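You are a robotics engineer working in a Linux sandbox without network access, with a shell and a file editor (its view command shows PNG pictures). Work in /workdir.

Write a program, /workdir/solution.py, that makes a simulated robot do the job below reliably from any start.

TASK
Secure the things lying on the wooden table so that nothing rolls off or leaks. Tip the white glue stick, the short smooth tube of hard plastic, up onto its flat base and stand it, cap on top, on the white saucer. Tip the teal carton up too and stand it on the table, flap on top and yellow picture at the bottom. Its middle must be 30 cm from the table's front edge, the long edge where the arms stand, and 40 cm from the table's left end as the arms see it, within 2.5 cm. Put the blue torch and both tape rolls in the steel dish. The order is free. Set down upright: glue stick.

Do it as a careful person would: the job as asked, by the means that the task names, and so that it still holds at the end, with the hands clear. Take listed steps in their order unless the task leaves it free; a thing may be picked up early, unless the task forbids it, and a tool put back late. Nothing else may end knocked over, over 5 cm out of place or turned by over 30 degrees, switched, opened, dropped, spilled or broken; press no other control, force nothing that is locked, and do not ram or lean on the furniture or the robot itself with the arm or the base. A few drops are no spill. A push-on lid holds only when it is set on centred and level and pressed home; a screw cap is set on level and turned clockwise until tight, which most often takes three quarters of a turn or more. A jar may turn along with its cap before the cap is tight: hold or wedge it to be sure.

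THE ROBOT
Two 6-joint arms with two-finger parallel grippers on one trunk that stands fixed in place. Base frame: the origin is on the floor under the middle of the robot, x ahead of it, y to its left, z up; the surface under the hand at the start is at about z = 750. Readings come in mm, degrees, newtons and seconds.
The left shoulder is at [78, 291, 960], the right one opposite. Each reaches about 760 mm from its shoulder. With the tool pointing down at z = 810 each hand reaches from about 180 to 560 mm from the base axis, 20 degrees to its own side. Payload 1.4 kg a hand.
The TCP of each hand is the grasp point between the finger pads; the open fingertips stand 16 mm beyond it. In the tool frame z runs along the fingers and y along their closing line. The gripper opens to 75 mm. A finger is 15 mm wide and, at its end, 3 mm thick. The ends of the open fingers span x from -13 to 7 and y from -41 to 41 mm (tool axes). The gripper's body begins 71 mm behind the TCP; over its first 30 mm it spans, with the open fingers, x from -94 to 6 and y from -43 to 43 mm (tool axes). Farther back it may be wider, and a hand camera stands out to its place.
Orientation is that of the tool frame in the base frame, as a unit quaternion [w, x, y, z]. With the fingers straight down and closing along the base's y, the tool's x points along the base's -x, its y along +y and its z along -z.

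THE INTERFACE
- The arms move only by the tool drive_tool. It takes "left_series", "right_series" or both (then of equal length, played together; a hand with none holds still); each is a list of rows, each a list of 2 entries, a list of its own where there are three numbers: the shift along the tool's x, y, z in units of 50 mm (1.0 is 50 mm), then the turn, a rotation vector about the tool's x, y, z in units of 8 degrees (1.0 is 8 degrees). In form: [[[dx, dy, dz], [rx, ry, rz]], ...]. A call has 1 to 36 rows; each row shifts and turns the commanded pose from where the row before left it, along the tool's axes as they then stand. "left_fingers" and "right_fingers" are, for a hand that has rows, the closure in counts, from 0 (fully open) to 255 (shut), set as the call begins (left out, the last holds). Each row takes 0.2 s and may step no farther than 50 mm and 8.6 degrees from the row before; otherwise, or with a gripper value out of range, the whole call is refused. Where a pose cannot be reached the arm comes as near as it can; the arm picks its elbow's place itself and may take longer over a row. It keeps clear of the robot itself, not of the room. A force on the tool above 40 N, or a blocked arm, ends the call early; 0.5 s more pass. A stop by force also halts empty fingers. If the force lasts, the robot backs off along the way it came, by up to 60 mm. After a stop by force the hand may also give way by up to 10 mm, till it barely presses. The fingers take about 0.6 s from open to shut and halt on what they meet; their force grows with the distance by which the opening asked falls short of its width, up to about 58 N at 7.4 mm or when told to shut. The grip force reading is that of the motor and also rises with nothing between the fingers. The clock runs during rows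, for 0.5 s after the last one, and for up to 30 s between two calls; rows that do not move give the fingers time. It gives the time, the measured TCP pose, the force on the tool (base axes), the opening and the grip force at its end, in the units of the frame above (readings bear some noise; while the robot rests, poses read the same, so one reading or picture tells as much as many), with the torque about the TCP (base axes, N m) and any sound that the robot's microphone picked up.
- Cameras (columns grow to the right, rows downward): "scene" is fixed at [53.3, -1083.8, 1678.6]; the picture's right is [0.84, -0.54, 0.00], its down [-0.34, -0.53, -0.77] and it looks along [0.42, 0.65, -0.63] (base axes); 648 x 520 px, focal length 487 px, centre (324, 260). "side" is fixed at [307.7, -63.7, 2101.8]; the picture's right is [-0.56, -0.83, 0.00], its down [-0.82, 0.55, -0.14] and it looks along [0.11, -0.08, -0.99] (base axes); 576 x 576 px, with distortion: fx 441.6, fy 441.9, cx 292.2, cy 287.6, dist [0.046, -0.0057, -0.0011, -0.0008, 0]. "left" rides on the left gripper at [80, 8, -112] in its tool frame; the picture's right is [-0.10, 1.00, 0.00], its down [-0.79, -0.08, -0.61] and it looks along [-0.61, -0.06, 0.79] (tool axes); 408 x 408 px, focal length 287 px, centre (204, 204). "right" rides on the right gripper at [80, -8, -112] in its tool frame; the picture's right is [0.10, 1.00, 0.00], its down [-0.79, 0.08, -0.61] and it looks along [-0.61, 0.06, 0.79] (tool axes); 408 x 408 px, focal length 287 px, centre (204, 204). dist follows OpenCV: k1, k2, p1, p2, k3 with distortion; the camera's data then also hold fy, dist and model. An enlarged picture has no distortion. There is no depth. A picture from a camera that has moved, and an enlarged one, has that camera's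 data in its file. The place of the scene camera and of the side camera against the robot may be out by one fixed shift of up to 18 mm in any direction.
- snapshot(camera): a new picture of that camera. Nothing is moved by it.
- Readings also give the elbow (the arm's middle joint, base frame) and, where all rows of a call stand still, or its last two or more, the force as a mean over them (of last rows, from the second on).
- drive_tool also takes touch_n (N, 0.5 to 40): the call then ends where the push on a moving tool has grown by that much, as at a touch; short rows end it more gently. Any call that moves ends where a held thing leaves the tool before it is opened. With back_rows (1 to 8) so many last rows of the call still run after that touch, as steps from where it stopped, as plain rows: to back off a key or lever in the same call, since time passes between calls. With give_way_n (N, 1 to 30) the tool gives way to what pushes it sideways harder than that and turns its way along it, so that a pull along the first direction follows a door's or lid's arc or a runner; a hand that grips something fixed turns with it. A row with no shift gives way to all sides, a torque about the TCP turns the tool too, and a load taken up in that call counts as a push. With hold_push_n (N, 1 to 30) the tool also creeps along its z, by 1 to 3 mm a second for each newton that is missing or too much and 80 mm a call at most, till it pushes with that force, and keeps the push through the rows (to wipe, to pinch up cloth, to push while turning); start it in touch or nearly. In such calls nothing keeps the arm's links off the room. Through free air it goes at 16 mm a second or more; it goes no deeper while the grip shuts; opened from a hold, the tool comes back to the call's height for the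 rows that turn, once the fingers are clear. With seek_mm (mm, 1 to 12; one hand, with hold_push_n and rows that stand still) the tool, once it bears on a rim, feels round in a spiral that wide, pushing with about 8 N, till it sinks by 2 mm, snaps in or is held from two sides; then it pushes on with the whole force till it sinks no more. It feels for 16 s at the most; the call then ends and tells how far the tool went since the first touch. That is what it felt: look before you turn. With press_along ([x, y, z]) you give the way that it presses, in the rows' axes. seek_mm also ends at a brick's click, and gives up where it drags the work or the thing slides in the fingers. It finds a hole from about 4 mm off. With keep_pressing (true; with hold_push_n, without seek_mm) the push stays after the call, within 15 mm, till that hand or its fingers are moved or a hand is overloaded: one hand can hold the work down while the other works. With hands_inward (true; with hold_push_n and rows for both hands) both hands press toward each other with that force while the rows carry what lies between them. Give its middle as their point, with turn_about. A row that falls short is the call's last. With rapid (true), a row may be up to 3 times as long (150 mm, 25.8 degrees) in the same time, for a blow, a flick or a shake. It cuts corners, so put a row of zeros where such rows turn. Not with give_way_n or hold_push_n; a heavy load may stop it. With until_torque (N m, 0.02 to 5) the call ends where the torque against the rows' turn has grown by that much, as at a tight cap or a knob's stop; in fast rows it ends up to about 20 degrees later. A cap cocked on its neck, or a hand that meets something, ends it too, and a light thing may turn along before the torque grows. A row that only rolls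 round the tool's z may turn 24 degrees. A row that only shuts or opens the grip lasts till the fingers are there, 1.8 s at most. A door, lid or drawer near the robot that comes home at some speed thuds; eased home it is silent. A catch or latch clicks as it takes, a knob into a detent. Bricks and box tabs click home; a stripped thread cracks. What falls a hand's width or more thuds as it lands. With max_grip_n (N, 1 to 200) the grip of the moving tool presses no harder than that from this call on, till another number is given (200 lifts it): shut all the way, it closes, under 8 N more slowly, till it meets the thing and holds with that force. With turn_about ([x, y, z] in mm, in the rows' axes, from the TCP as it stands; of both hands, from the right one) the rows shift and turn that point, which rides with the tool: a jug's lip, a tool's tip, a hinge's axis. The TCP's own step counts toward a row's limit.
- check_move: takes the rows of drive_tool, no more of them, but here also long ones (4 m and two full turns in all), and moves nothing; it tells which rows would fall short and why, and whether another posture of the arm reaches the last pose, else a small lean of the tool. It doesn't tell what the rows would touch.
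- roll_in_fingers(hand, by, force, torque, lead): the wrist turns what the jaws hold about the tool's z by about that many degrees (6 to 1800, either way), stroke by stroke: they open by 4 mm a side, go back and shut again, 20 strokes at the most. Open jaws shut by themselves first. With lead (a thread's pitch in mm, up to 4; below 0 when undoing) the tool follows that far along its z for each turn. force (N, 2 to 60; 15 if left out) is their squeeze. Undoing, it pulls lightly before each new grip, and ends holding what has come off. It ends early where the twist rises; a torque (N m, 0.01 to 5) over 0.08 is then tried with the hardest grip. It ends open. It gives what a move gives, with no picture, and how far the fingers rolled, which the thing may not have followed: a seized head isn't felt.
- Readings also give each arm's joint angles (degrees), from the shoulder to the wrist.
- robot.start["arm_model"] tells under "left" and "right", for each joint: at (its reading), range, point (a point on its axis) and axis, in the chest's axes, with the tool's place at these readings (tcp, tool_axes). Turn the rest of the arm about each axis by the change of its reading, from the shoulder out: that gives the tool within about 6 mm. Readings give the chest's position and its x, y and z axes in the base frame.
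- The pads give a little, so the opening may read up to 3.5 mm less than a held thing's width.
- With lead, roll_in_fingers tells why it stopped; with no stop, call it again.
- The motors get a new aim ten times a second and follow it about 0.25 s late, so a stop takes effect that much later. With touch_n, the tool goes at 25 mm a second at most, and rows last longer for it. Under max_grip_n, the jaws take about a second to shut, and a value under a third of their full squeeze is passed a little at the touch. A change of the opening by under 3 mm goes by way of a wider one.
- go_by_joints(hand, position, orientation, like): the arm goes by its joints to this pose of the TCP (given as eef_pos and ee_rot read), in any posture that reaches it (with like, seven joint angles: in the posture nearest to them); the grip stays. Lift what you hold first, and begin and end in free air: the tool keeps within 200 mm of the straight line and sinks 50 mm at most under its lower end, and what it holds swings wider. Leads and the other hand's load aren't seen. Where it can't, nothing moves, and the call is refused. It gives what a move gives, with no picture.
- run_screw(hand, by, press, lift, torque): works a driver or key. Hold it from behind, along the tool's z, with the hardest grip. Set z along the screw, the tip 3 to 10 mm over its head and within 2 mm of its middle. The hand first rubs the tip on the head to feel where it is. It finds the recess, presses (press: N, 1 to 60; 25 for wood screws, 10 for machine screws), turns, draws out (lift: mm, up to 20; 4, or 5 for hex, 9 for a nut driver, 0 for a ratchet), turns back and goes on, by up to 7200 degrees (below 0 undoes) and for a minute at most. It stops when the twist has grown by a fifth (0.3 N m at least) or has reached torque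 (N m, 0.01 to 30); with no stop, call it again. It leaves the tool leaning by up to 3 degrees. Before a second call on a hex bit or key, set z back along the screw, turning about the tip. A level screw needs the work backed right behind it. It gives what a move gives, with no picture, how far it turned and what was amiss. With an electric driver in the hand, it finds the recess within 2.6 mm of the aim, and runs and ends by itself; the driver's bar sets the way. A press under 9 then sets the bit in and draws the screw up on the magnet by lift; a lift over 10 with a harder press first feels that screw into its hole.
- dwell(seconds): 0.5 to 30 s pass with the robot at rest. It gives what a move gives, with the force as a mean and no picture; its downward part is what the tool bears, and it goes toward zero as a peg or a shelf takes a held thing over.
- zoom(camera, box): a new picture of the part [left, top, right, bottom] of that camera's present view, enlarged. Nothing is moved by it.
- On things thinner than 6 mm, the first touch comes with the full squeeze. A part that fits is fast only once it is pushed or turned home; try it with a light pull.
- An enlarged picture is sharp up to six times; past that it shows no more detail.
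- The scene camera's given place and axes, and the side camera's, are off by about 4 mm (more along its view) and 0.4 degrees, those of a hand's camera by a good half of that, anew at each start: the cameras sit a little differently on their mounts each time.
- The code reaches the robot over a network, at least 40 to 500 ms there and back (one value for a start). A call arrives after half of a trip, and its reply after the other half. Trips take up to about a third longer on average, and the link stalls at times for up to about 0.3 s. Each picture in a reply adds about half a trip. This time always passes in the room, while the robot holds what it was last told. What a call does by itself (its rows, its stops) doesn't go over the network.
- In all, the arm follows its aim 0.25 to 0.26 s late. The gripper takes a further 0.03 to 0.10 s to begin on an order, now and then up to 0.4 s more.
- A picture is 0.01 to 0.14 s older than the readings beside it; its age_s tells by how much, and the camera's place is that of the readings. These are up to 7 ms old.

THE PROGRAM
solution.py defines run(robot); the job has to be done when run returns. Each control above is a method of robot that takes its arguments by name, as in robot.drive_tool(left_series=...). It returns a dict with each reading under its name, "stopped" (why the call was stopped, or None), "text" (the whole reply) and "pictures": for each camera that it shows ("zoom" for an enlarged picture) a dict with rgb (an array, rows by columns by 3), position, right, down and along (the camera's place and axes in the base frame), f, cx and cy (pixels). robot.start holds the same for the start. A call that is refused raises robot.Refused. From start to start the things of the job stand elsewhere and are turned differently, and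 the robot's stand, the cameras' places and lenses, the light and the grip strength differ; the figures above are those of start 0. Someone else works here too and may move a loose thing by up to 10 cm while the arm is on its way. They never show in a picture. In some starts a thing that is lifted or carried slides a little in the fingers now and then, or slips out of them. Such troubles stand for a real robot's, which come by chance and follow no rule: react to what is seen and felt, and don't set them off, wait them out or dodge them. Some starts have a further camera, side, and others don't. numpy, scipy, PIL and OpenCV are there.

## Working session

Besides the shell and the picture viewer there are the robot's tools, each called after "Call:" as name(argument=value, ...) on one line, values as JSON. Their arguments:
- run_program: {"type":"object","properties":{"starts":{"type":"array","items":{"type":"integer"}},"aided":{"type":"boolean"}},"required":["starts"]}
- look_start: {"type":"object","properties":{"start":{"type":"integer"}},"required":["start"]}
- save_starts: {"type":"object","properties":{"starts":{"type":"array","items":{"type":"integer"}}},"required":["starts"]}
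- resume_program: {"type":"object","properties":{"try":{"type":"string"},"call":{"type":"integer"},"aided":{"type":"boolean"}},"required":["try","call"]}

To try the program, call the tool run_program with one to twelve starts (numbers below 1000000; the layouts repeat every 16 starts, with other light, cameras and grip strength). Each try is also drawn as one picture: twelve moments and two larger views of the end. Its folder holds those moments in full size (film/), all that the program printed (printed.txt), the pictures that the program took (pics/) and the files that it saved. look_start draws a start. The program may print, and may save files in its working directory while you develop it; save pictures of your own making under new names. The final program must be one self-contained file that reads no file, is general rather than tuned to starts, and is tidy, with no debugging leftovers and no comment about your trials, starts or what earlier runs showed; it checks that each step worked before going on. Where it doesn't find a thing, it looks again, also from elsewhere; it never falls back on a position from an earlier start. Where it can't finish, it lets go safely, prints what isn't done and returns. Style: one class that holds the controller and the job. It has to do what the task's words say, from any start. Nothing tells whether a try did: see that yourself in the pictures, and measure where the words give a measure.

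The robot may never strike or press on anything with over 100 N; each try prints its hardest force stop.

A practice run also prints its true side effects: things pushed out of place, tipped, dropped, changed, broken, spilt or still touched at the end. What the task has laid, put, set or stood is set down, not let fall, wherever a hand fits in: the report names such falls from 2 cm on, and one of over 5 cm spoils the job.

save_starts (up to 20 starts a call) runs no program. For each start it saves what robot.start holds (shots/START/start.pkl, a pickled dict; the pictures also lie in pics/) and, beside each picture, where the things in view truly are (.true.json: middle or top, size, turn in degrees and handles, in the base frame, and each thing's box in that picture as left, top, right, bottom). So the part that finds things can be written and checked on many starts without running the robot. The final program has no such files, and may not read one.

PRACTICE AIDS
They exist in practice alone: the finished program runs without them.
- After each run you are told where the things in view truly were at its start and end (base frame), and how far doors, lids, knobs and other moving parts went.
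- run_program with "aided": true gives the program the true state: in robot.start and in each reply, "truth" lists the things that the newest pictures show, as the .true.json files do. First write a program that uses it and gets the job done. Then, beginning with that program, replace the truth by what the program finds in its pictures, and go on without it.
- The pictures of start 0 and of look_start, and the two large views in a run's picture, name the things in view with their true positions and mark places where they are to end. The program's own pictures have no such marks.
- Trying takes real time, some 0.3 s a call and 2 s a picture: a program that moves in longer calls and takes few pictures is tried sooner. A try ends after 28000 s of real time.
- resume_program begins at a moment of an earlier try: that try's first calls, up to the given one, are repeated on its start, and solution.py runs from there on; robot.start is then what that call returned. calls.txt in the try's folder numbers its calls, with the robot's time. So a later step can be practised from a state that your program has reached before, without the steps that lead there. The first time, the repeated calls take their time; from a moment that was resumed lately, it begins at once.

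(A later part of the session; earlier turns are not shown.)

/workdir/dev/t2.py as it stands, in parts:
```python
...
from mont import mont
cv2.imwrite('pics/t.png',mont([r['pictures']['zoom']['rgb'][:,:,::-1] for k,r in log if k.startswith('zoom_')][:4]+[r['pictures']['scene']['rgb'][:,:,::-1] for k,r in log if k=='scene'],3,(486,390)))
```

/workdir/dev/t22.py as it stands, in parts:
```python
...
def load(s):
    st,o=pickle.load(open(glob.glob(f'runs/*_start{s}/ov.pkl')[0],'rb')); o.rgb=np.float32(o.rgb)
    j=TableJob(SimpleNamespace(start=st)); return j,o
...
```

Call:
run_program(starts=[475984,502103,579220,550509,506943,987538])

```text
start 475984: the program ran to its end; ended at 526 s after 259 calls; force stops 0; side effects: none; picture: runs/052_start475984/film.png
truly, at the start (base frame, mm): glue stick middle [314.0, 118.0, 760.0], turned -90.0 degrees; saucer top [577.0, 160.0, 755.0], turned 32.0 degrees; cough syrup carton middle [400.0, 1.0, 771.0], turned 0.0 degrees; table top top [715.0, -250.0, 750.0], turned -90.0 degrees; pocket torch middle [366.0, 213.0, 767.0], turned -145.0 degrees; dressing dish top [368.0, -242.0, 754.0], turned -78.0 degrees; plaster tape roll middle [282.0, -17.0, 762.0], turned -157.0 degrees; plaster tape roll middle [263.0, -93.0, 762.0], turned 74.0 degrees; glue stick cap middle [282.0, 118.0, 760.0], turned -90.0 degrees; torch switch middle [364.0, 212.0, 784.0], slid to 0.0 (shut 0.0, open 8.0); carton flap middle [400.0, 73.0, 771.0], turned to -0.0 degrees (shut 0.0, open 88.0); steel dressing dish middle [368.0, -242.0, 769.0], turned -78.0 degrees; saucer middle [577.0, 160.0, 759.0], turned 32.0 degrees; long wrapped bandage middle [566.0, -266.0, 762.0]
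truly, at the end (base frame, mm): glue stick middle [576.0, 159.0, 791.0], turned 135.0 degrees; saucer top [577.0, 160.0, 755.0], turned 32.0 degrees; cough syrup carton middle [539.0, -52.0, 821.0], turned 170.0 degrees; table top top [715.0, -250.0, 750.0], turned -90.0 degrees; pocket torch middle [380.0, -243.0, 771.0], turned 99.0 degrees; dressing dish top [368.0, -241.0, 754.0], turned -79.0 degrees; plaster tape roll middle [352.0, -274.0, 766.0], turned 122.0 degrees; plaster tape roll middle [341.0, -222.0, 766.0], turned -5.0 degrees
truly, parts that move: torch switch slides from 0 (shut) to 8 (open) mm: 0 at the start, 0 to 0 on the way, -0 at the end; carton flap turns from 0 (shut) to 88 (open) degrees: -0 at the start, -0 to -0 on the way, -0 at the end; clear case lid turns from 0 (shut) to 95 (open) degrees: -0 at the start, -0 to -0 on the way, -0 at the end; red latch turns from 0 (shut) to 70 (open) degrees: 0 at the start, 0 to 0 on the way, 0 at the end; first-aid box lid turns from 0 (shut) to 90 (open) degrees: -0 at the start, -0 to -0 on the way, -0 at the end
All is done.

start 502103: the program ran to its end; ended at 616 s after 354 calls; force stops 0; side effects: none; picture: runs/052_start502103/film.png
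truly, at the start (base frame, mm): glue stick middle [414.0, 118.0, 760.0], turned -90.0 degrees; saucer top [631.0, 123.0, 755.0], turned 6.0 degrees; cough syrup carton middle [500.0, 1.0, 771.0], turned 0.0 degrees; table top top [815.0, -250.0, 750.0], turned -90.0 degrees; pocket torch middle [527.0, 241.0, 767.0], turned 16.0 degrees; dressing dish top [465.0, -264.0, 754.0], turned -72.0 degrees; plaster tape roll middle [382.0, 35.0, 762.0], turned 65.0 degrees; plaster tape roll middle [385.0, -69.0, 762.0], turned 138.0 degrees; glue stick cap middle [382.0, 118.0, 760.0], turned -90.0 degrees; steel dressing dish middle [465.0, -264.0, 769.0], turned -72.0 degrees; carton flap middle [500.0, 73.0, 771.0], turned to -0.0 degrees (shut 0.0, open 88.0); torch switch middle [530.0, 241.0, 784.0], slid to 0.0 (shut 0.0, open 8.0); saucer middle [631.0, 123.0, 759.0], turned 6.0 degrees; long wrapped bandage middle [666.0, -266.0, 762.0]
truly, at the end (base frame, mm): glue stick middle [636.0, 120.0, 791.0], turned 81.0 degrees; saucer top [631.0, 123.0, 755.0], turned 6.0 degrees; cough syrup carton middle [650.0, -49.0, 821.0], turned -140.0 degrees; table top top [815.0, -250.0, 750.0], turned -90.0 degrees; pocket torch middle [473.0, -257.0, 771.0], turned -69.0 degrees; dressing dish top [463.0, -264.0, 754.0], turned -72.0 degrees; plaster tape roll middle [452.0, -301.0, 770.0], turned -24.0 degrees; plaster tape roll middle [434.0, -251.0, 766.0], turned 48.0 degrees
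truly, parts that move: carton flap turns from 0 (shut) to 88 (open) degrees: -0 at the start, -0 to -0 on the way, -0 at the end; torch switch slides from 0 (shut) to 8 (open) mm: 0 at the start, 0 to 0 on the way, -0 at the end; red latch turns from 0 (shut) to 70 (open) degrees: 0 at the start, 0 to 0 on the way, 0 at the end; clear case lid turns from 0 (shut) to 95 (open) degrees: -0 at the start, -0 to -0 on the way, -0 at the end; first-aid box lid turns from 0 (shut) to 90 (open) degrees: -0 at the start, -0 to -0 on the way, -0 at the end
All is done.

start 579220: the program ran to its end; ended at 523 s after 253 calls; force stops 0; side effects: none; picture: runs/052_start579220/film.png
truly, at the start (base frame, mm): glue stick middle [314.0, 168.0, 760.0], turned -90.0 degrees; saucer top [533.0, 203.0, 755.0], turned 8.0 degrees; cough syrup carton middle [400.0, 51.0, 771.0], turned 0.0 degrees; table top top [715.0, -200.0, 750.0], turned -90.0 degrees; pocket torch middle [398.0, 359.0, 767.0], turned -27.0 degrees; dressing dish top [411.0, -116.0, 754.0], turned -9.0 degrees; plaster tape roll middle [327.0, 122.0, 762.0], turned 4.0 degrees; plaster tape roll middle [296.0, -14.0, 762.0], turned 3.0 degrees; glue stick cap middle [282.0, 168.0, 760.0], turned -90.0 degrees; torch switch middle [400.0, 358.0, 784.0], slid to 0.0 (shut 0.0, open 8.0); carton flap middle [400.0, 123.0, 771.0], turned to -0.0 degrees (shut 0.0, open 88.0); steel dressing dish middle [411.0, -116.0, 769.0], turned -9.0 degrees; saucer middle [533.0, 203.0, 759.0], turned 8.0 degrees; long wrapped bandage middle [566.0, -216.0, 762.0]
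truly, at the end (base frame, mm): glue stick middle [537.0, 205.0, 791.0], turned 117.0 degrees; saucer top [533.0, 203.0, 755.0], turned 8.0 degrees; cough syrup carton middle [549.0, -3.0, 821.0], turned 170.0 degrees; table top top [715.0, -200.0, 750.0], turned -90.0 degrees; pocket torch middle [412.0, -107.0, 771.0], turned -9.0 degrees; dressing dish top [411.0, -119.0, 754.0], turned -9.0 degrees; plaster tape roll middle [387.0, -140.0, 766.0], turned -163.0 degrees; plaster tape roll middle [435.0, -145.0, 767.0], turned 114.0 degrees
truly, parts that move: torch switch slides from 0 (shut) to 8 (open) mm: 0 at the start, 0 to 0 on the way, 0 at the end; carton flap turns from 0 (shut) to 88 (open) degrees: -0 at the start, -0 to -0 on the way, -0 at the end; clear case lid turns from 0 (shut) to 95 (open) degrees: -0 at the start, -0 to -0 on the way, -0 at the end; red latch turns from 0 (shut) to 70 (open) degrees: 0 at the start, 0 to 0 on the way, 0 at the end
All is done.

start 550509: the program ran to its end; ended at 519 s after 274 calls; force stops 0; side effects: none; picture: runs/052_start550509/film.png
truly, at the start (base frame, mm): glue stick middle [313.0, 168.0, 760.0], turned -90.0 degrees; saucer top [513.0, 188.0, 755.0], turned 84.0 degrees; cough syrup carton middle [400.0, 51.0, 771.0], turned 0.0 degrees; table top top [715.0, -200.0, 750.0], turned -90.0 degrees; pocket torch middle [353.0, 349.0, 767.0], turned -1.0 degrees; dressing dish top [404.0, -229.0, 754.0], turned 107.0 degrees; plaster tape roll middle [315.0, 94.0, 762.0], turned 47.0 degrees; plaster tape roll middle [324.0, -11.0, 762.0], turned 4.0 degrees; torch switch middle [356.0, 349.0, 784.0], slid to 0.0 (shut 0.0, open 8.0); glue stick cap middle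 [281.0, 168.0, 760.0], turned -90.0 degrees; carton flap middle [400.0, 123.0, 771.0], turned to -0.0 degrees (shut 0.0, open 88.0); steel dressing dish middle [404.0, -229.0, 769.0], turned 107.0 degrees; saucer middle [513.0, 188.0, 759.0], turned 84.0 degrees; long wrapped bandage middle [566.0, -216.0, 762.0]
truly, at the end (base frame, mm): glue stick middle [512.0, 189.0, 791.0], turned 99.0 degrees; saucer top [513.0, 188.0, 755.0], turned 84.0 degrees; cough syrup carton middle [543.0, -9.0, 821.0], turned -60.0 degrees; table top top [715.0, -200.0, 750.0], turned -90.0 degrees; pocket torch middle [419.0, -228.0, 771.0], turned -71.0 degrees; dressing dish top [410.0, -234.0, 754.0], turned 108.0 degrees; plaster tape roll middle [381.0, -219.0, 766.0], turned -88.0 degrees; plaster tape roll middle [397.0, -268.0, 767.0], turned -125.0 degrees
truly, parts that move: torch switch slides from 0 (shut) to 8 (open) mm: 0 at the start, 0 to 0 on the way, -0 at the end; carton flap turns from 0 (shut) to 88 (open) degrees: -0 at the start, -0 to -0 on the way, -0 at the end; clear case lid turns from 0 (shut) to 95 (open) degrees: -0 at the start, -0 to -0 on the way, -0 at the end; red latch turns from 0 (shut) to 70 (open) degrees: 0 at the start, 0 to 0 on the way, 0 at the end
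All is done.

start 506943: the program ran to its end; ended at 609 s after 321 calls; force stops 0; side effects: none; picture: runs/052_start506943/film.png
truly, at the start (base frame, mm): glue stick middle [314.0, 168.0, 760.0], turned -90.0 degrees; saucer top [552.0, 175.0, 755.0], turned 180.0 degrees; cough syrup carton middle [400.0, 51.0, 771.0], turned 0.0 degrees; table top top [715.0, -200.0, 750.0], turned -90.0 degrees; pocket torch middle [475.0, 353.0, 767.0], turned 111.0 degrees; dressing dish top [411.0, -223.0, 754.0], turned 165.0 degrees; plaster tape roll middle [303.0, 5.0, 762.0], turned -102.0 degrees; plaster tape roll middle [275.0, -109.0, 762.0], turned 90.0 degrees; glue stick cap middle [282.0, 168.0, 760.0], turned -90.0 degrees; carton flap middle [400.0, 123.0, 771.0], turned to -0.0 degrees (shut 0.0, open 88.0); steel dressing dish middle [411.0, -223.0, 769.0], turned 165.0 degrees; torch switch middle [475.0, 355.0, 784.0], slid to 0.0 (shut 0.0, open 8.0); saucer middle [552.0, 175.0, 759.0], turned 180.0 degrees; long wrapped bandage middle [566.0, -216.0, 762.0]
truly, at the end (base frame, mm): glue stick middle [560.0, 181.0, 791.0], turned 108.0 degrees; saucer top [552.0, 175.0, 755.0], turned 180.0 degrees; cough syrup carton middle [541.0, -1.0, 821.0], turned -60.0 degrees; table top top [715.0, -200.0, 750.0], turned -90.0 degrees; pocket torch middle [408.0, -214.0, 771.0], turned -12.0 degrees; dressing dish top [409.0, -225.0, 754.0], turned 165.0 degrees; plaster tape roll middle [427.0, -253.0, 766.0], turned -179.0 degrees; plaster tape roll middle [379.0, -240.0, 767.0], turned 73.0 degrees
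truly, parts that move: carton flap turns from 0 (shut) to 88 (open) degrees: -0 at the start, -0 to -0 on the way, -0 at the end; torch switch slides from 0 (shut) to 8 (open) mm: 0 at the start, 0 to 0 on the way, -0 at the end; clear case lid turns from 0 (shut) to 95 (open) degrees: -0 at the start, -0 to -0 on the way, -0 at the end; red latch turns from 0 (shut) to 70 (open) degrees: 0 at the start, 0 to 0 on the way, 0 at the end; first-aid box lid turns from 0 (shut) to 90 (open) degrees: -0 at the start, -0 to -0 on the way, -0 at the end
Trouble: the left arm stopped: stopped in row 8 (left hand): the held thing left the tool; the commanded pose is now the measured one.
All is done.

start 987538: the program ran to its end; ended at 684 s after 343 calls; force stops 0; side effects: none; picture: runs/052_start987538/film.png
truly, at the start (base frame, mm): glue stick middle [314.0, 68.0, 760.0], turned -90.0 degrees; saucer top [581.0, 178.0, 755.0], turned -3.0 degrees; cough syrup carton middle [400.0, -49.0, 771.0], turned 0.0 degrees; table top top [715.0, -300.0, 750.0], turned -90.0 degrees; pocket torch middle [417.0, 159.0, 767.0], turned -150.0 degrees; dressing dish top [430.0, -308.0, 754.0], turned 121.0 degrees; plaster tape roll middle [307.0, -28.0, 762.0], turned 111.0 degrees; plaster tape roll middle [282.0, -185.0, 762.0], turned -153.0 degrees; torch switch middle [415.0, 158.0, 784.0], slid to 0.0 (shut 0.0, open 8.0); glue stick cap middle [282.0, 68.0, 760.0], turned -90.0 degrees; carton flap middle [400.0, 23.0, 771.0], turned to -0.0 degrees (shut 0.0, open 88.0); steel dressing dish middle [430.0, -308.0, 769.0], turned 121.0 degrees; saucer middle [581.0, 178.0, 759.0], turned -3.0 degrees; long wrapped bandage middle [566.0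, -316.0, 762.0]
truly, at the end (base frame, mm): glue stick middle [586.0, 175.0, 791.0], turned 147.0 degrees; saucer top [581.0, 178.0, 755.0], turned -3.0 degrees; cough syrup carton middle [549.0, -100.0, 821.0], turned -130.0 degrees; table top top [715.0, -300.0, 750.0], turned -90.0 degrees; pocket torch middle [423.0, -321.0, 771.0], turned 124.0 degrees; dressing dish top [431.0, -311.0, 754.0], turned 122.0 degrees; plaster tape roll middle [462.0, -319.0, 766.0], turned 11.0 degrees; plaster tape roll middle [438.0, -279.0, 766.0], turned 129.0 degrees
truly, parts that move: torch switch slides from 0 (shut) to 8 (open) mm: 0 at the start, 0 to 0 on the way, -0 at the end; carton flap turns from 0 (shut) to 88 (open) degrees: -0 at the start, -0 to -0 on the way, -0 at the end; red latch turns from 0 (shut) to 70 (open) degrees: 0 at the start, 0 to 0 on the way, 0 at the end; clear case lid turns from 0 (shut) to 95 (open) degrees: -0 at the start, -0 to -0 on the way, -0 at the end; first-aid box lid turns from 0 (shut) to 90 (open) degrees: -0 at the start, -0 to -0 on the way, -0 at the end
Trouble: the torch isn't where it was.
Trouble: the glue stick doesn't come to rest where it should.
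All is done.
```

```bash
cd /workdir; ls runs/052_start475984/film runs/052_start475984/pics | head -80 | tr '\n' ' '; python -c "
from PIL import Image
import glob
for f in sorted(glob.glob('runs/052_start475984/film/*.png')): print(f, Image.open(f).size)
print(Image.open('runs/052_start475984/film.png').size)"
```

```text
runs/052_start475984/film: 00_0s.png 01_28s.png 02_50s.png 03_77s.png 04_100s.png 05_131s.png 06_177s.png 07_225s.png 08_281s.png 09_348s.png 10_437s.png 11_526s.png  runs/052_start475984/pics: 000_left.json 000_left.png 000_right.json 000_right.png 000_scene.json 000_scene.png 000_side.json 000_side.png 007_zoom.json 007_zoom.png 008_zoom.json 008_zoom.png 009_zoom.json 009_zoom.png 010_zoom.json 010_zoom.png 014_zoom.json 014_zoom.png 017_zoom.json 017_zoom.png 020_zoom.json 020_zoom.png 023_zoom.json 023_zoom.png 026_zoom.json 026_zoom.png 029_zoom.json 029_zoom.png 035_zoom.json 035_zoom.png 038_zoom.json 038_zoom.png 041_zoom.json 041_zoom.png 044_zoom.json 044_zoom.png 047_zoom.json 047_zoom.png 050_zoom.json 050_zoom.png 053_zoom.json 053_zoom.png 054_zoom.json 054_zoom.png 055_zoom.json 055_zoom.png 056_zoom.json 056_zoom.png 061_zoom.json 061_zoom.png 062_zoom.json 062_zoom.png 079_zoom.json 079_zoom.png 080_zoom.json 080_zoom.png 098_zoom.json 098_zoom.png 103_zoom.json 103_zoom.png 104_zoom.json 104_zoom.png 105_zoom.json 105_zoom.png 106_zoom.json runs/052_start475984/film/00_0s.png (640, 400)
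runs/052_start475984/film/01_28s.png (640, 400)
runs/052_start475984/film/02_50s.png (640, 400)
runs/052_start475984/film/03_77s.png (640, 400)
runs/052_start475984/film/04_100s.png (640, 400)
runs/052_start475984/film/05_131s.png (640, 400)
runs/052_start475984/film/06_177s.png (640, 400)
runs/052_start475984/film/07_225s.png (640, 400)
runs/052_start475984/film/08_281s.png (640, 400)
runs/052_start475984/film/09_348s.png (640, 400)
runs/052_start475984/film/10_437s.png (640, 400)
runs/052_start475984/film/11_526s.png (640, 400)
(1280, 1000)
```

View /workdir/runs/052_start987538/film.png

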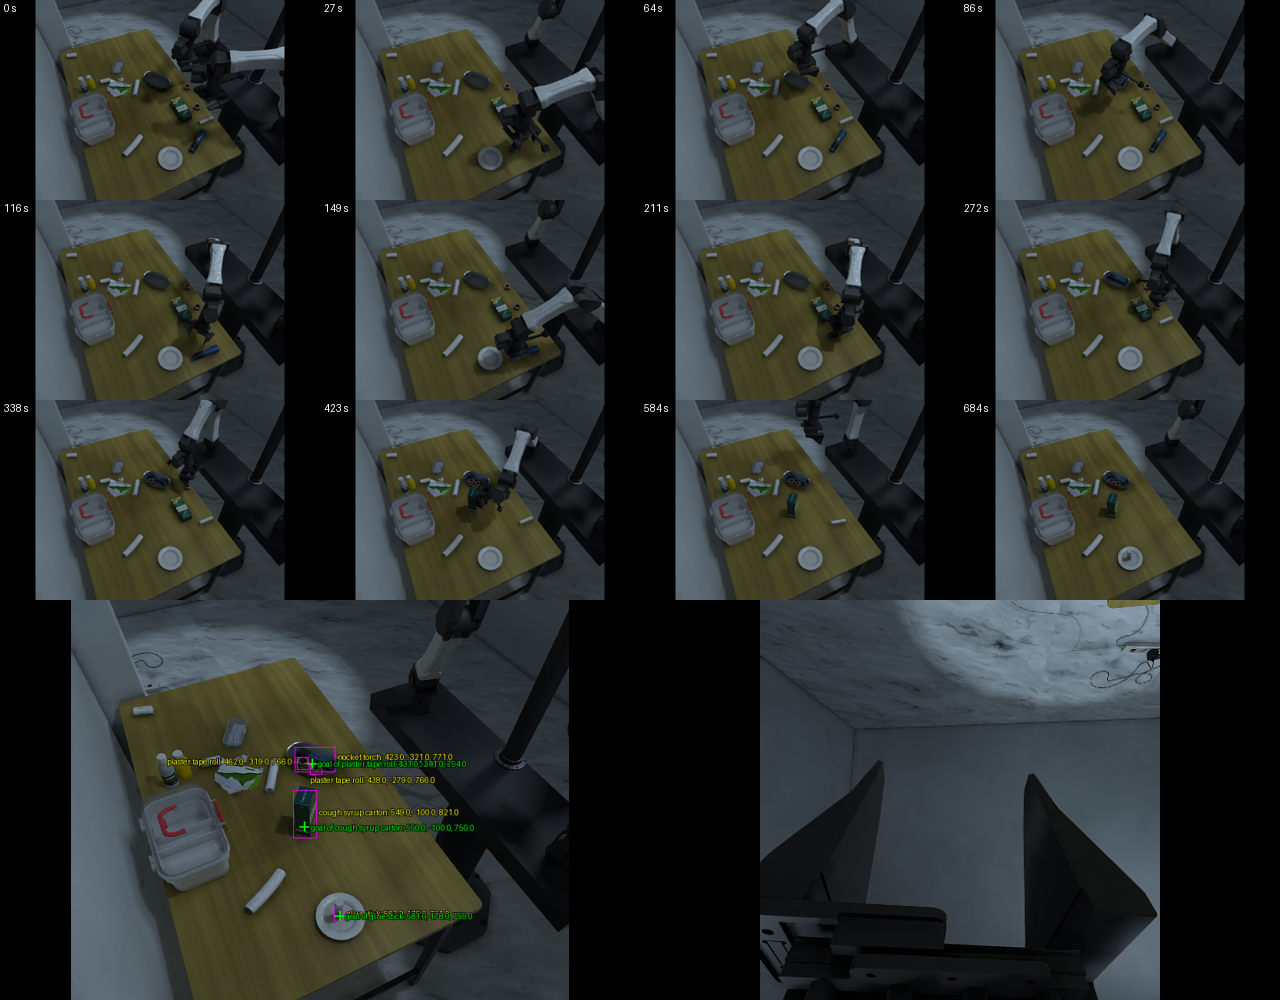

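```bash
cd /workdir; cat runs/052_start475984/pics/106_zoom.json | head -c 600; echo; cat > dev/ends.py <<'EOF'
import sys,glob,json,cv2,numpy as np
# usage: ends.py RUN start:cartonx,cartony,stickx,sticky,dishx,dishy ...
run=sys.argv[1]; cols=[]
for a in sys.argv[2:]:
    s,v=a.split(':'); v=list(map(float,v.split(','))); fs=sorted(glob.glob(f'runs/{run}_start{s}/pics/*_zoom.json'))[::-1]
    tiles=[]
    for P,r,count in (([v[0],v[1],821],95,1),([v[2],v[3],795],65,2),([v[4],v[5],770],105,1)):
        got=[]
        for f in fs[:12]:
            d=json.load(open(f)); im=cv2.imread(f[:-4]+'png'); q=np.array(P)-d['position']; z=q@d['along']
            if z<=0: continue
            u=d['cx']+d['f']*(q@d['right'])/z; w=d['cy']+d['f']*(q@d['down'])/z; h=d['f']*r/z
            m=min(u,w,im.shape[1]-u,im.shape[0]-w)/h
            k=110/h; t=cv2.warpAffine(im,np.array([[k,0,110-k*u],[0,k,110-k*w]]),(220,220),flags=cv2.INTER_CUBIC)
            got.append((min(m,.75)+1e-4*h,np.uint8(np.clip(255*(t/np.percentile(t,99.5).clip(1))**.75,0,255))))
        got.sort(key=lambda g:-g[0]); tiles+=[g[1] for g in got[:count]]
    c=np.vstack(tiles); cv2.putText(c,s,(4,16),0,.55,(0,255,255),2); cols.append(c)
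cv2.imwrite('pics/t.png',np.hstack(cols))
EOF
python dev/ends.py 052 475984:539,-52,576,159,368,-241 502103:650,-49,636,120,463,-264 579220:549,-3,537,205,411,-119 550509:543,-9,512,189,410,-234 506943:541,-1,560,181,409,-225 987538:549,-100,586,175,431,-311
```

```text
{"position": [557.7, -1163.4, 1697.6], "right": [0.9863, 0.1649, 0.0], "down": [0.0983, -0.5878, -0.803], "along": [-0.1324, 0.792, -0.596], "f": 1895.2, "cx": 140.9, "cy": -135.3, "age_s": 0.086}
```

View /workdir/pics/t.png

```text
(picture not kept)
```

```bash
cd /workdir; cmp dev/core38.py solution.py && echo same; ls runs | tail -3
```

```text
same
052_start550509
052_start579220
052_start987538
```

Call:
run_program(starts=[801820,786981,695625,618411,494511,985320])

```text
start 801820: the program ran to its end; ended at 437 s after 234 calls; force stops 0; side effects: none; picture: runs/053_start801820/film.png
truly, at the start (base frame, mm): glue stick middle [314.0, 118.0, 760.0], turned -90.0 degrees; saucer top [554.0, 108.0, 755.0], turned 90.0 degrees; cough syrup carton middle [400.0, 1.0, 771.0], turned 0.0 degrees; table top top [715.0, -250.0, 750.0], turned -90.0 degrees; pocket torch middle [358.0, 212.0, 767.0], turned 14.0 degrees; dressing dish top [384.0, -256.0, 754.0], turned 172.0 degrees; plaster tape roll middle [270.0, 34.0, 762.0], turned 62.0 degrees; plaster tape roll middle [334.0, -8.0, 762.0], turned -9.0 degrees; torch switch middle [361.0, 212.0, 784.0], slid to 0.0 (shut 0.0, open 8.0); glue stick cap middle [282.0, 118.0, 760.0], turned -90.0 degrees; carton flap middle [400.0, 73.0, 771.0], turned to -0.0 degrees (shut 0.0, open 88.0); steel dressing dish middle [384.0, -256.0, 769.0], turned 172.0 degrees; saucer middle [554.0, 108.0, 759.0],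 turned 90.0 degrees; long wrapped bandage middle [566.0, -266.0, 762.0]
truly, at the end (base frame, mm): glue stick middle [558.0, 117.0, 791.0], turned 94.0 degrees; saucer top [554.0, 108.0, 755.0], turned 90.0 degrees; cough syrup carton middle [540.0, -48.0, 821.0], turned 169.0 degrees; table top top [715.0, -250.0, 750.0], turned -90.0 degrees; pocket torch middle [382.0, -268.0, 771.0], turned -12.0 degrees; dressing dish top [388.0, -258.0, 754.0], turned 170.0 degrees; plaster tape roll middle [364.0, -231.0, 767.0], turned 49.0 degrees; plaster tape roll middle [413.0, -241.0, 766.0], turned 83.0 degrees
truly, parts that move: torch switch slides from 0 (shut) to 8 (open) mm: 0 at the start, 0 to 0 on the way, -0 at the end; carton flap turns from 0 (shut) to 88 (open) degrees: -0 at the start, -0 to -0 on the way, -0 at the end; clear case lid turns from 0 (shut) to 95 (open) degrees: -0 at the start, -0 to -0 on the way, -0 at the end; red latch turns from 0 (shut) to 70 (open) degrees: 0 at the start, 0 to 0 on the way, 0 at the end; first-aid box lid turns from 0 (shut) to 90 (open) degrees: -0 at the start, -0 to -0 on the way, -0 at the end
All is done.

start 786981: the program ran to its end; ended at 772 s after 369 calls; force stops 0; side effects: none; picture: runs/053_start786981/film.png
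truly, at the start (base frame, mm): glue stick middle [313.0, 118.0, 760.0], turned -90.0 degrees; saucer top [543.0, 140.0, 755.0], turned -179.0 degrees; cough syrup carton middle [400.0, 1.0, 771.0], turned 0.0 degrees; table top top [715.0, -250.0, 750.0], turned -90.0 degrees; pocket torch middle [366.0, 204.0, 767.0], turned 0.0 degrees; dressing dish top [364.0, -257.0, 754.0], turned 82.0 degrees; plaster tape roll middle [275.0, 43.0, 762.0], turned 98.0 degrees; plaster tape roll middle [332.0, -63.0, 762.0], turned 73.0 degrees; torch switch middle [369.0, 204.0, 784.0], slid to 0.0 (shut 0.0, open 8.0); glue stick cap middle [281.0, 118.0, 760.0], turned -90.0 degrees; steel dressing dish middle [364.0, -257.0, 769.0], turned 82.0 degrees; carton flap middle [400.0, 73.0, 771.0], turned to -0.0 degrees (shut 0.0, open 88.0); saucer middle [543.0, 140.0, 759.0], turned -179.0 degrees; long wrapped bandage middle [566.0, -266.0, 762.0]
truly, at the end (base frame, mm): glue stick middle [550.0, 147.0, 791.0], turned 118.0 degrees; saucer top [543.0, 140.0, 755.0], turned -179.0 degrees; cough syrup carton middle [551.0, -46.0, 821.0], turned -130.0 degrees; table top top [715.0, -250.0, 750.0], turned -90.0 degrees; pocket torch middle [376.0, -262.0, 771.0], turned 80.0 degrees; dressing dish top [365.0, -256.0, 754.0], turned 81.0 degrees; plaster tape roll middle [347.0, -225.0, 767.0], turned -78.0 degrees; plaster tape roll middle [339.0, -278.0, 766.0], turned 55.0 degrees
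truly, parts that move: torch switch slides from 0 (shut) to 8 (open) mm: 0 at the start, 0 to 0 on the way, -0 at the end; carton flap turns from 0 (shut) to 88 (open) degrees: -0 at the start, -0 to -0 on the way, -0 at the end; clear case lid turns from 0 (shut) to 95 (open) degrees: -0 at the start, -0 to -0 on the way, -0 at the end; red latch turns from 0 (shut) to 70 (open) degrees: 0 at the start, 0 to 0 on the way, 0 at the end; first-aid box lid turns from 0 (shut) to 90 (open) degrees: -0 at the start, -0 to -0 on the way, -0 at the end
Trouble: the right arm stopped: out of reach.
All is done.

start 695625: the program ran to its end; ended at 695 s after 296 calls; force stops 0; side effects: none; picture: runs/053_start695625/film.png
truly, at the start (base frame, mm): glue stick middle [363.0, 168.0, 760.0], turned -90.0 degrees; saucer top [575.0, 172.0, 755.0], turned -87.0 degrees; cough syrup carton middle [450.0, 51.0, 771.0], turned 0.0 degrees; table top top [765.0, -200.0, 750.0], turned -90.0 degrees; pocket torch middle [422.0, 305.0, 767.0], turned -106.0 degrees; dressing dish top [492.0, -276.0, 754.0], turned -79.0 degrees; plaster tape roll middle [349.0, 20.0, 762.0], turned 32.0 degrees; plaster tape roll middle [357.0, 90.0, 762.0], turned -140.0 degrees; torch switch middle [422.0, 302.0, 784.0], slid to 0.0 (shut 0.0, open 8.0); glue stick cap middle [331.0, 168.0, 760.0], turned -90.0 degrees; carton flap middle [450.0, 123.0, 771.0], turned to -0.0 degrees (shut 0.0, open 88.0); saucer middle [575.0, 172.0, 759.0], turned -87.0 degrees; steel dressing dish middle [492.0, -276.0, 769.0], turned -79.0 degrees
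truly, at the end (base frame, mm): glue stick middle [580.0, 166.0, 791.0], turned 2.0 degrees; saucer top [575.0, 172.0, 755.0], turned -87.0 degrees; cough syrup carton middle [598.0, 1.0, 821.0], turned -180.0 degrees; table top top [765.0, -200.0, 750.0], turned -90.0 degrees; pocket torch middle [503.0, -278.0, 771.0], turned 98.0 degrees; dressing dish top [491.0, -276.0, 754.0], turned -79.0 degrees; plaster tape roll middle [465.0, -257.0, 766.0], turned -69.0 degrees; plaster tape roll middle [475.0, -309.0, 767.0], turned 144.0 degrees
truly, parts that move: torch switch slides from 0 (shut) to 8 (open) mm: 0 at the start, 0 to 0 on the way, 0 at the end; carton flap turns from 0 (shut) to 88 (open) degrees: -0 at the start, -0 to -0 on the way, -0 at the end; red latch turns from 0 (shut) to 70 (open) degrees: 0 at the start, 0 to 0 on the way, 0 at the end; clear case lid turns from 0 (shut) to 95 (open) degrees: -0 at the start, -0 to -0 on the way, -0 at the end; first-aid box lid turns from 0 (shut) to 90 (open) degrees: -0 at the start, -0 to -0 on the way, -0 at the end
Trouble: the torch isn't where it was.
All is done.

start 618411: the program ran to its end; ended at 489 s after 279 calls; force stops 0; side effects: none; picture: runs/053_start618411/film.png
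truly, at the start (base frame, mm): glue stick middle [364.0, 168.0, 760.0], turned -90.0 degrees; saucer top [632.0, 248.0, 755.0], turned 12.0 degrees; cough syrup carton middle [450.0, 51.0, 771.0], turned 0.0 degrees; table top top [765.0, -200.0, 750.0], turned -90.0 degrees; pocket torch middle [434.0, 290.0, 767.0], turned 22.0 degrees; dressing dish top [435.0, -192.0, 754.0], turned -128.0 degrees; plaster tape roll middle [385.0, 80.0, 762.0], turned 155.0 degrees; plaster tape roll middle [349.0, -44.0, 762.0], turned -117.0 degrees; glue stick cap middle [332.0, 168.0, 760.0], turned -90.0 degrees; torch switch middle [436.0, 291.0, 784.0], slid to 0.0 (shut 0.0, open 8.0); carton flap middle [450.0, 123.0, 771.0], turned to -0.0 degrees (shut 0.0, open 88.0); steel dressing dish middle [435.0, -192.0, 769.0], turned -128.0 degrees; saucer middle [632.0, 248.0, 759.0], turned 12.0 degrees
truly, at the end (base frame, mm): glue stick middle [636.0, 245.0, 791.0], turned 29.0 degrees; saucer top [632.0, 248.0, 755.0], turned 12.0 degrees; cough syrup carton middle [602.0, -7.0, 821.0], turned -169.0 degrees; table top top [765.0, -200.0, 750.0], turned -90.0 degrees; pocket torch middle [440.0, -201.0, 771.0], turned 47.0 degrees; dressing dish top [435.0, -191.0, 754.0], turned -130.0 degrees; plaster tape roll middle [436.0, -155.0, 767.0], turned 104.0 degrees; plaster tape roll middle [403.0, -193.0, 766.0], turned 72.0 degrees
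truly, parts that move: torch switch slides from 0 (shut) to 8 (open) mm: 0 at the start, 0 to 0 on the way, -0 at the end; carton flap turns from 0 (shut) to 88 (open) degrees: -0 at the start, -0 to 0.3 on the way, -0 at the end; red latch turns from 0 (shut) to 70 (open) degrees: 0 at the start, 0 to 0 on the way, 0 at the end; clear case lid turns from 0 (shut) to 95 (open) degrees: -0 at the start, -0 to -0 on the way, -0 at the end; first-aid box lid turns from 0 (shut) to 90 (open) degrees: -0 at the start, -0 to -0 on the way, -0 at the end
All is done.

start 494511: the program ran to its end; ended at 470 s after 268 calls; force stops 0; side effects: none; picture: runs/053_start494511/film.png
truly, at the start (base frame, mm): glue stick middle [313.0, 168.0, 760.0], turned -90.0 degrees; saucer top [552.0, 175.0, 755.0], turned 180.0 degrees; cough syrup carton middle [400.0, 51.0, 771.0], turned 0.0 degrees; table top top [715.0, -200.0, 750.0], turned -90.0 degrees; pocket torch middle [475.0, 353.0, 767.0], turned 111.0 degrees; dressing dish top [411.0, -223.0, 754.0], turned 165.0 degrees; plaster tape roll middle [303.0, 5.0, 762.0], turned -102.0 degrees; plaster tape roll middle [275.0, -109.0, 762.0], turned 90.0 degrees; glue stick cap middle [281.0, 168.0, 760.0], turned -90.0 degrees; carton flap middle [400.0, 123.0, 771.0], turned to -0.0 degrees (shut 0.0, open 88.0); torch switch middle [474.0, 355.0, 784.0], slid to 0.0 (shut 0.0, open 8.0); steel dressing dish middle [411.0, -223.0, 769.0], turned 165.0 degrees; saucer middle [552.0, 175.0, 759.0], turned 180.0 degrees; long wrapped bandage middle [566.0, -216.0, 762.0]; long gauze roll middle [718.0, 140.0, 763.0]
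truly, at the end (base frame, mm): glue stick middle [555.0, 177.0, 791.0], turned 127.0 degrees; saucer top [552.0, 175.0, 755.0], turned 180.0 degrees; cough syrup carton middle [540.0, -2.0, 821.0], turned -60.0 degrees; table top top [715.0, -200.0, 750.0], turned -90.0 degrees; pocket torch middle [410.0, -214.0, 771.0], turned -13.0 degrees; dressing dish top [412.0, -225.0, 754.0], turned 165.0 degrees; plaster tape roll middle [432.0, -254.0, 767.0], turned -149.0 degrees; plaster tape roll middle [384.0, -242.0, 766.0], turned 73.0 degrees
truly, parts that move: carton flap turns from 0 (shut) to 88 (open) degrees: -0 at the start, -0 to -0 on the way, -0 at the end; torch switch slides from 0 (shut) to 8 (open) mm: 0 at the start, 0 to 0 on the way, -0 at the end; clear case lid turns from 0 (shut) to 95 (open) degrees: -0 at the start, -0 to -0 on the way, -0 at the end; red latch turns from 0 (shut) to 70 (open) degrees: 0 at the start, 0 to 0 on the way, 0 at the end; first-aid box lid turns from 0 (shut) to 90 (open) degrees: -0 at the start, -0 to -0 on the way, -0 at the end
All is done.

start 985320: the program ran to its end; ended at 588 s after 278 calls; force stops 0; side effects: none; picture: runs/053_start985320/film.png
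truly, at the start (base frame, mm): glue stick middle [314.0, 68.0, 760.0], turned -90.0 degrees; saucer top [569.0, 51.0, 755.0], turned -176.0 degrees; cough syrup carton middle [400.0, -49.0, 771.0], turned 0.0 degrees; table top top [715.0, -300.0, 750.0], turned -90.0 degrees; pocket torch middle [454.0, 213.0, 767.0], turned 123.0 degrees; dressing dish top [412.0, -321.0, 754.0], turned 1.0 degrees; plaster tape roll middle [321.0, -71.0, 762.0], turned 63.0 degrees; plaster tape roll middle [271.0, -250.0, 762.0], turned 155.0 degrees; glue stick cap middle [282.0, 68.0, 760.0], turned -90.0 degrees; carton flap middle [400.0, 23.0, 771.0], turned to -0.0 degrees (shut 0.0, open 88.0); steel dressing dish middle [412.0, -321.0, 769.0], turned 1.0 degrees; torch switch middle [452.0, 215.0, 784.0], slid to 0.0 (shut 0.0, open 8.0); long wrapped bandage middle [566.0, -316.0, 762.0]; saucer middle [569.0, 51.0, 759.0], turned -176.0 degrees; torn foil wrapper middle [662.0, -369.0, 753.0]; paper scrap middle [628.0, -433.0, 754.0]
truly, at the end (base frame, mm): glue stick middle [569.0, 50.0, 791.0], turned 117.0 degrees; saucer top [569.0, 51.0, 755.0], turned -176.0 degrees; cough syrup carton middle [548.0, -98.0, 821.0], turned -120.0 degrees; table top top [715.0, -300.0, 750.0], turned -90.0 degrees; pocket torch middle [415.0, -311.0, 771.0], turned 179.0 degrees; dressing dish top [411.0, -322.0, 754.0], turned 2.0 degrees; plaster tape roll middle [385.0, -345.0, 767.0], turned 163.0 degrees; plaster tape roll middle [435.0, -344.0, 766.0], turned 158.0 degrees
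truly, parts that move: carton flap turns from 0 (shut) to 88 (open) degrees: -0 at the start, -0 to -0 on the way, -0 at the end; torch switch slides from 0 (shut) to 8 (open) mm: 0 at the start, 0 to 0 on the way, -0 at the end; red latch turns from 0 (shut) to 70 (open) degrees: 0 at the start, 0 to 0 on the way, 0 at the end; clear case lid turns from 0 (shut) to 95 (open) degrees: -0 at the start, -0 to -0 on the way, -0 at the end; first-aid box lid turns from 0 (shut) to 90 (open) degrees: -0 at the start, -0 to -0 on the way, -0 at the end
All is done.
```

```bash
cd /workdir; python dev/ends.py 053 801820:540,-48,558,117,388,-258 786981:551,-46,550,147,365,-256 695625:598,1,580,166,491,-276 618411:602,-7,636,245,435,-191 494511:540,-2,555,177,412,-225 985320:548,-98,569,50,411,-322; python -c "
print([s%16 for s in (475984,502103,579220,550509,506943,987538,801820,786981,695625,618411,494511,985320)])
print({s:s%16 for s in (378332,247938,14848,99303,193451,961366,687476,875162,201557,716097,368605,486745,6883,613838,721847,505283,609292,864777,681536,360420,639233,594682,110214,61784,655954,386495,594830)})"
```

```text
[0, 7, 4, 13, 15, 2, 12, 5, 9, 11, 15, 8]
{378332: 12, 247938: 2, 14848: 0, 99303: 7, 193451: 11, 961366: 6, 687476: 4, 875162: 10, 201557: 5, 716097: 1, 368605: 13, 486745: 9, 6883: 3, 613838: 14, 721847: 7, 505283: 3, 609292: 12, 864777: 9, 681536: 0, 360420: 4, 639233: 1, 594682: 10, 110214: 6, 61784: 8, 655954: 2, 386495: 15, 594830: 14}
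```

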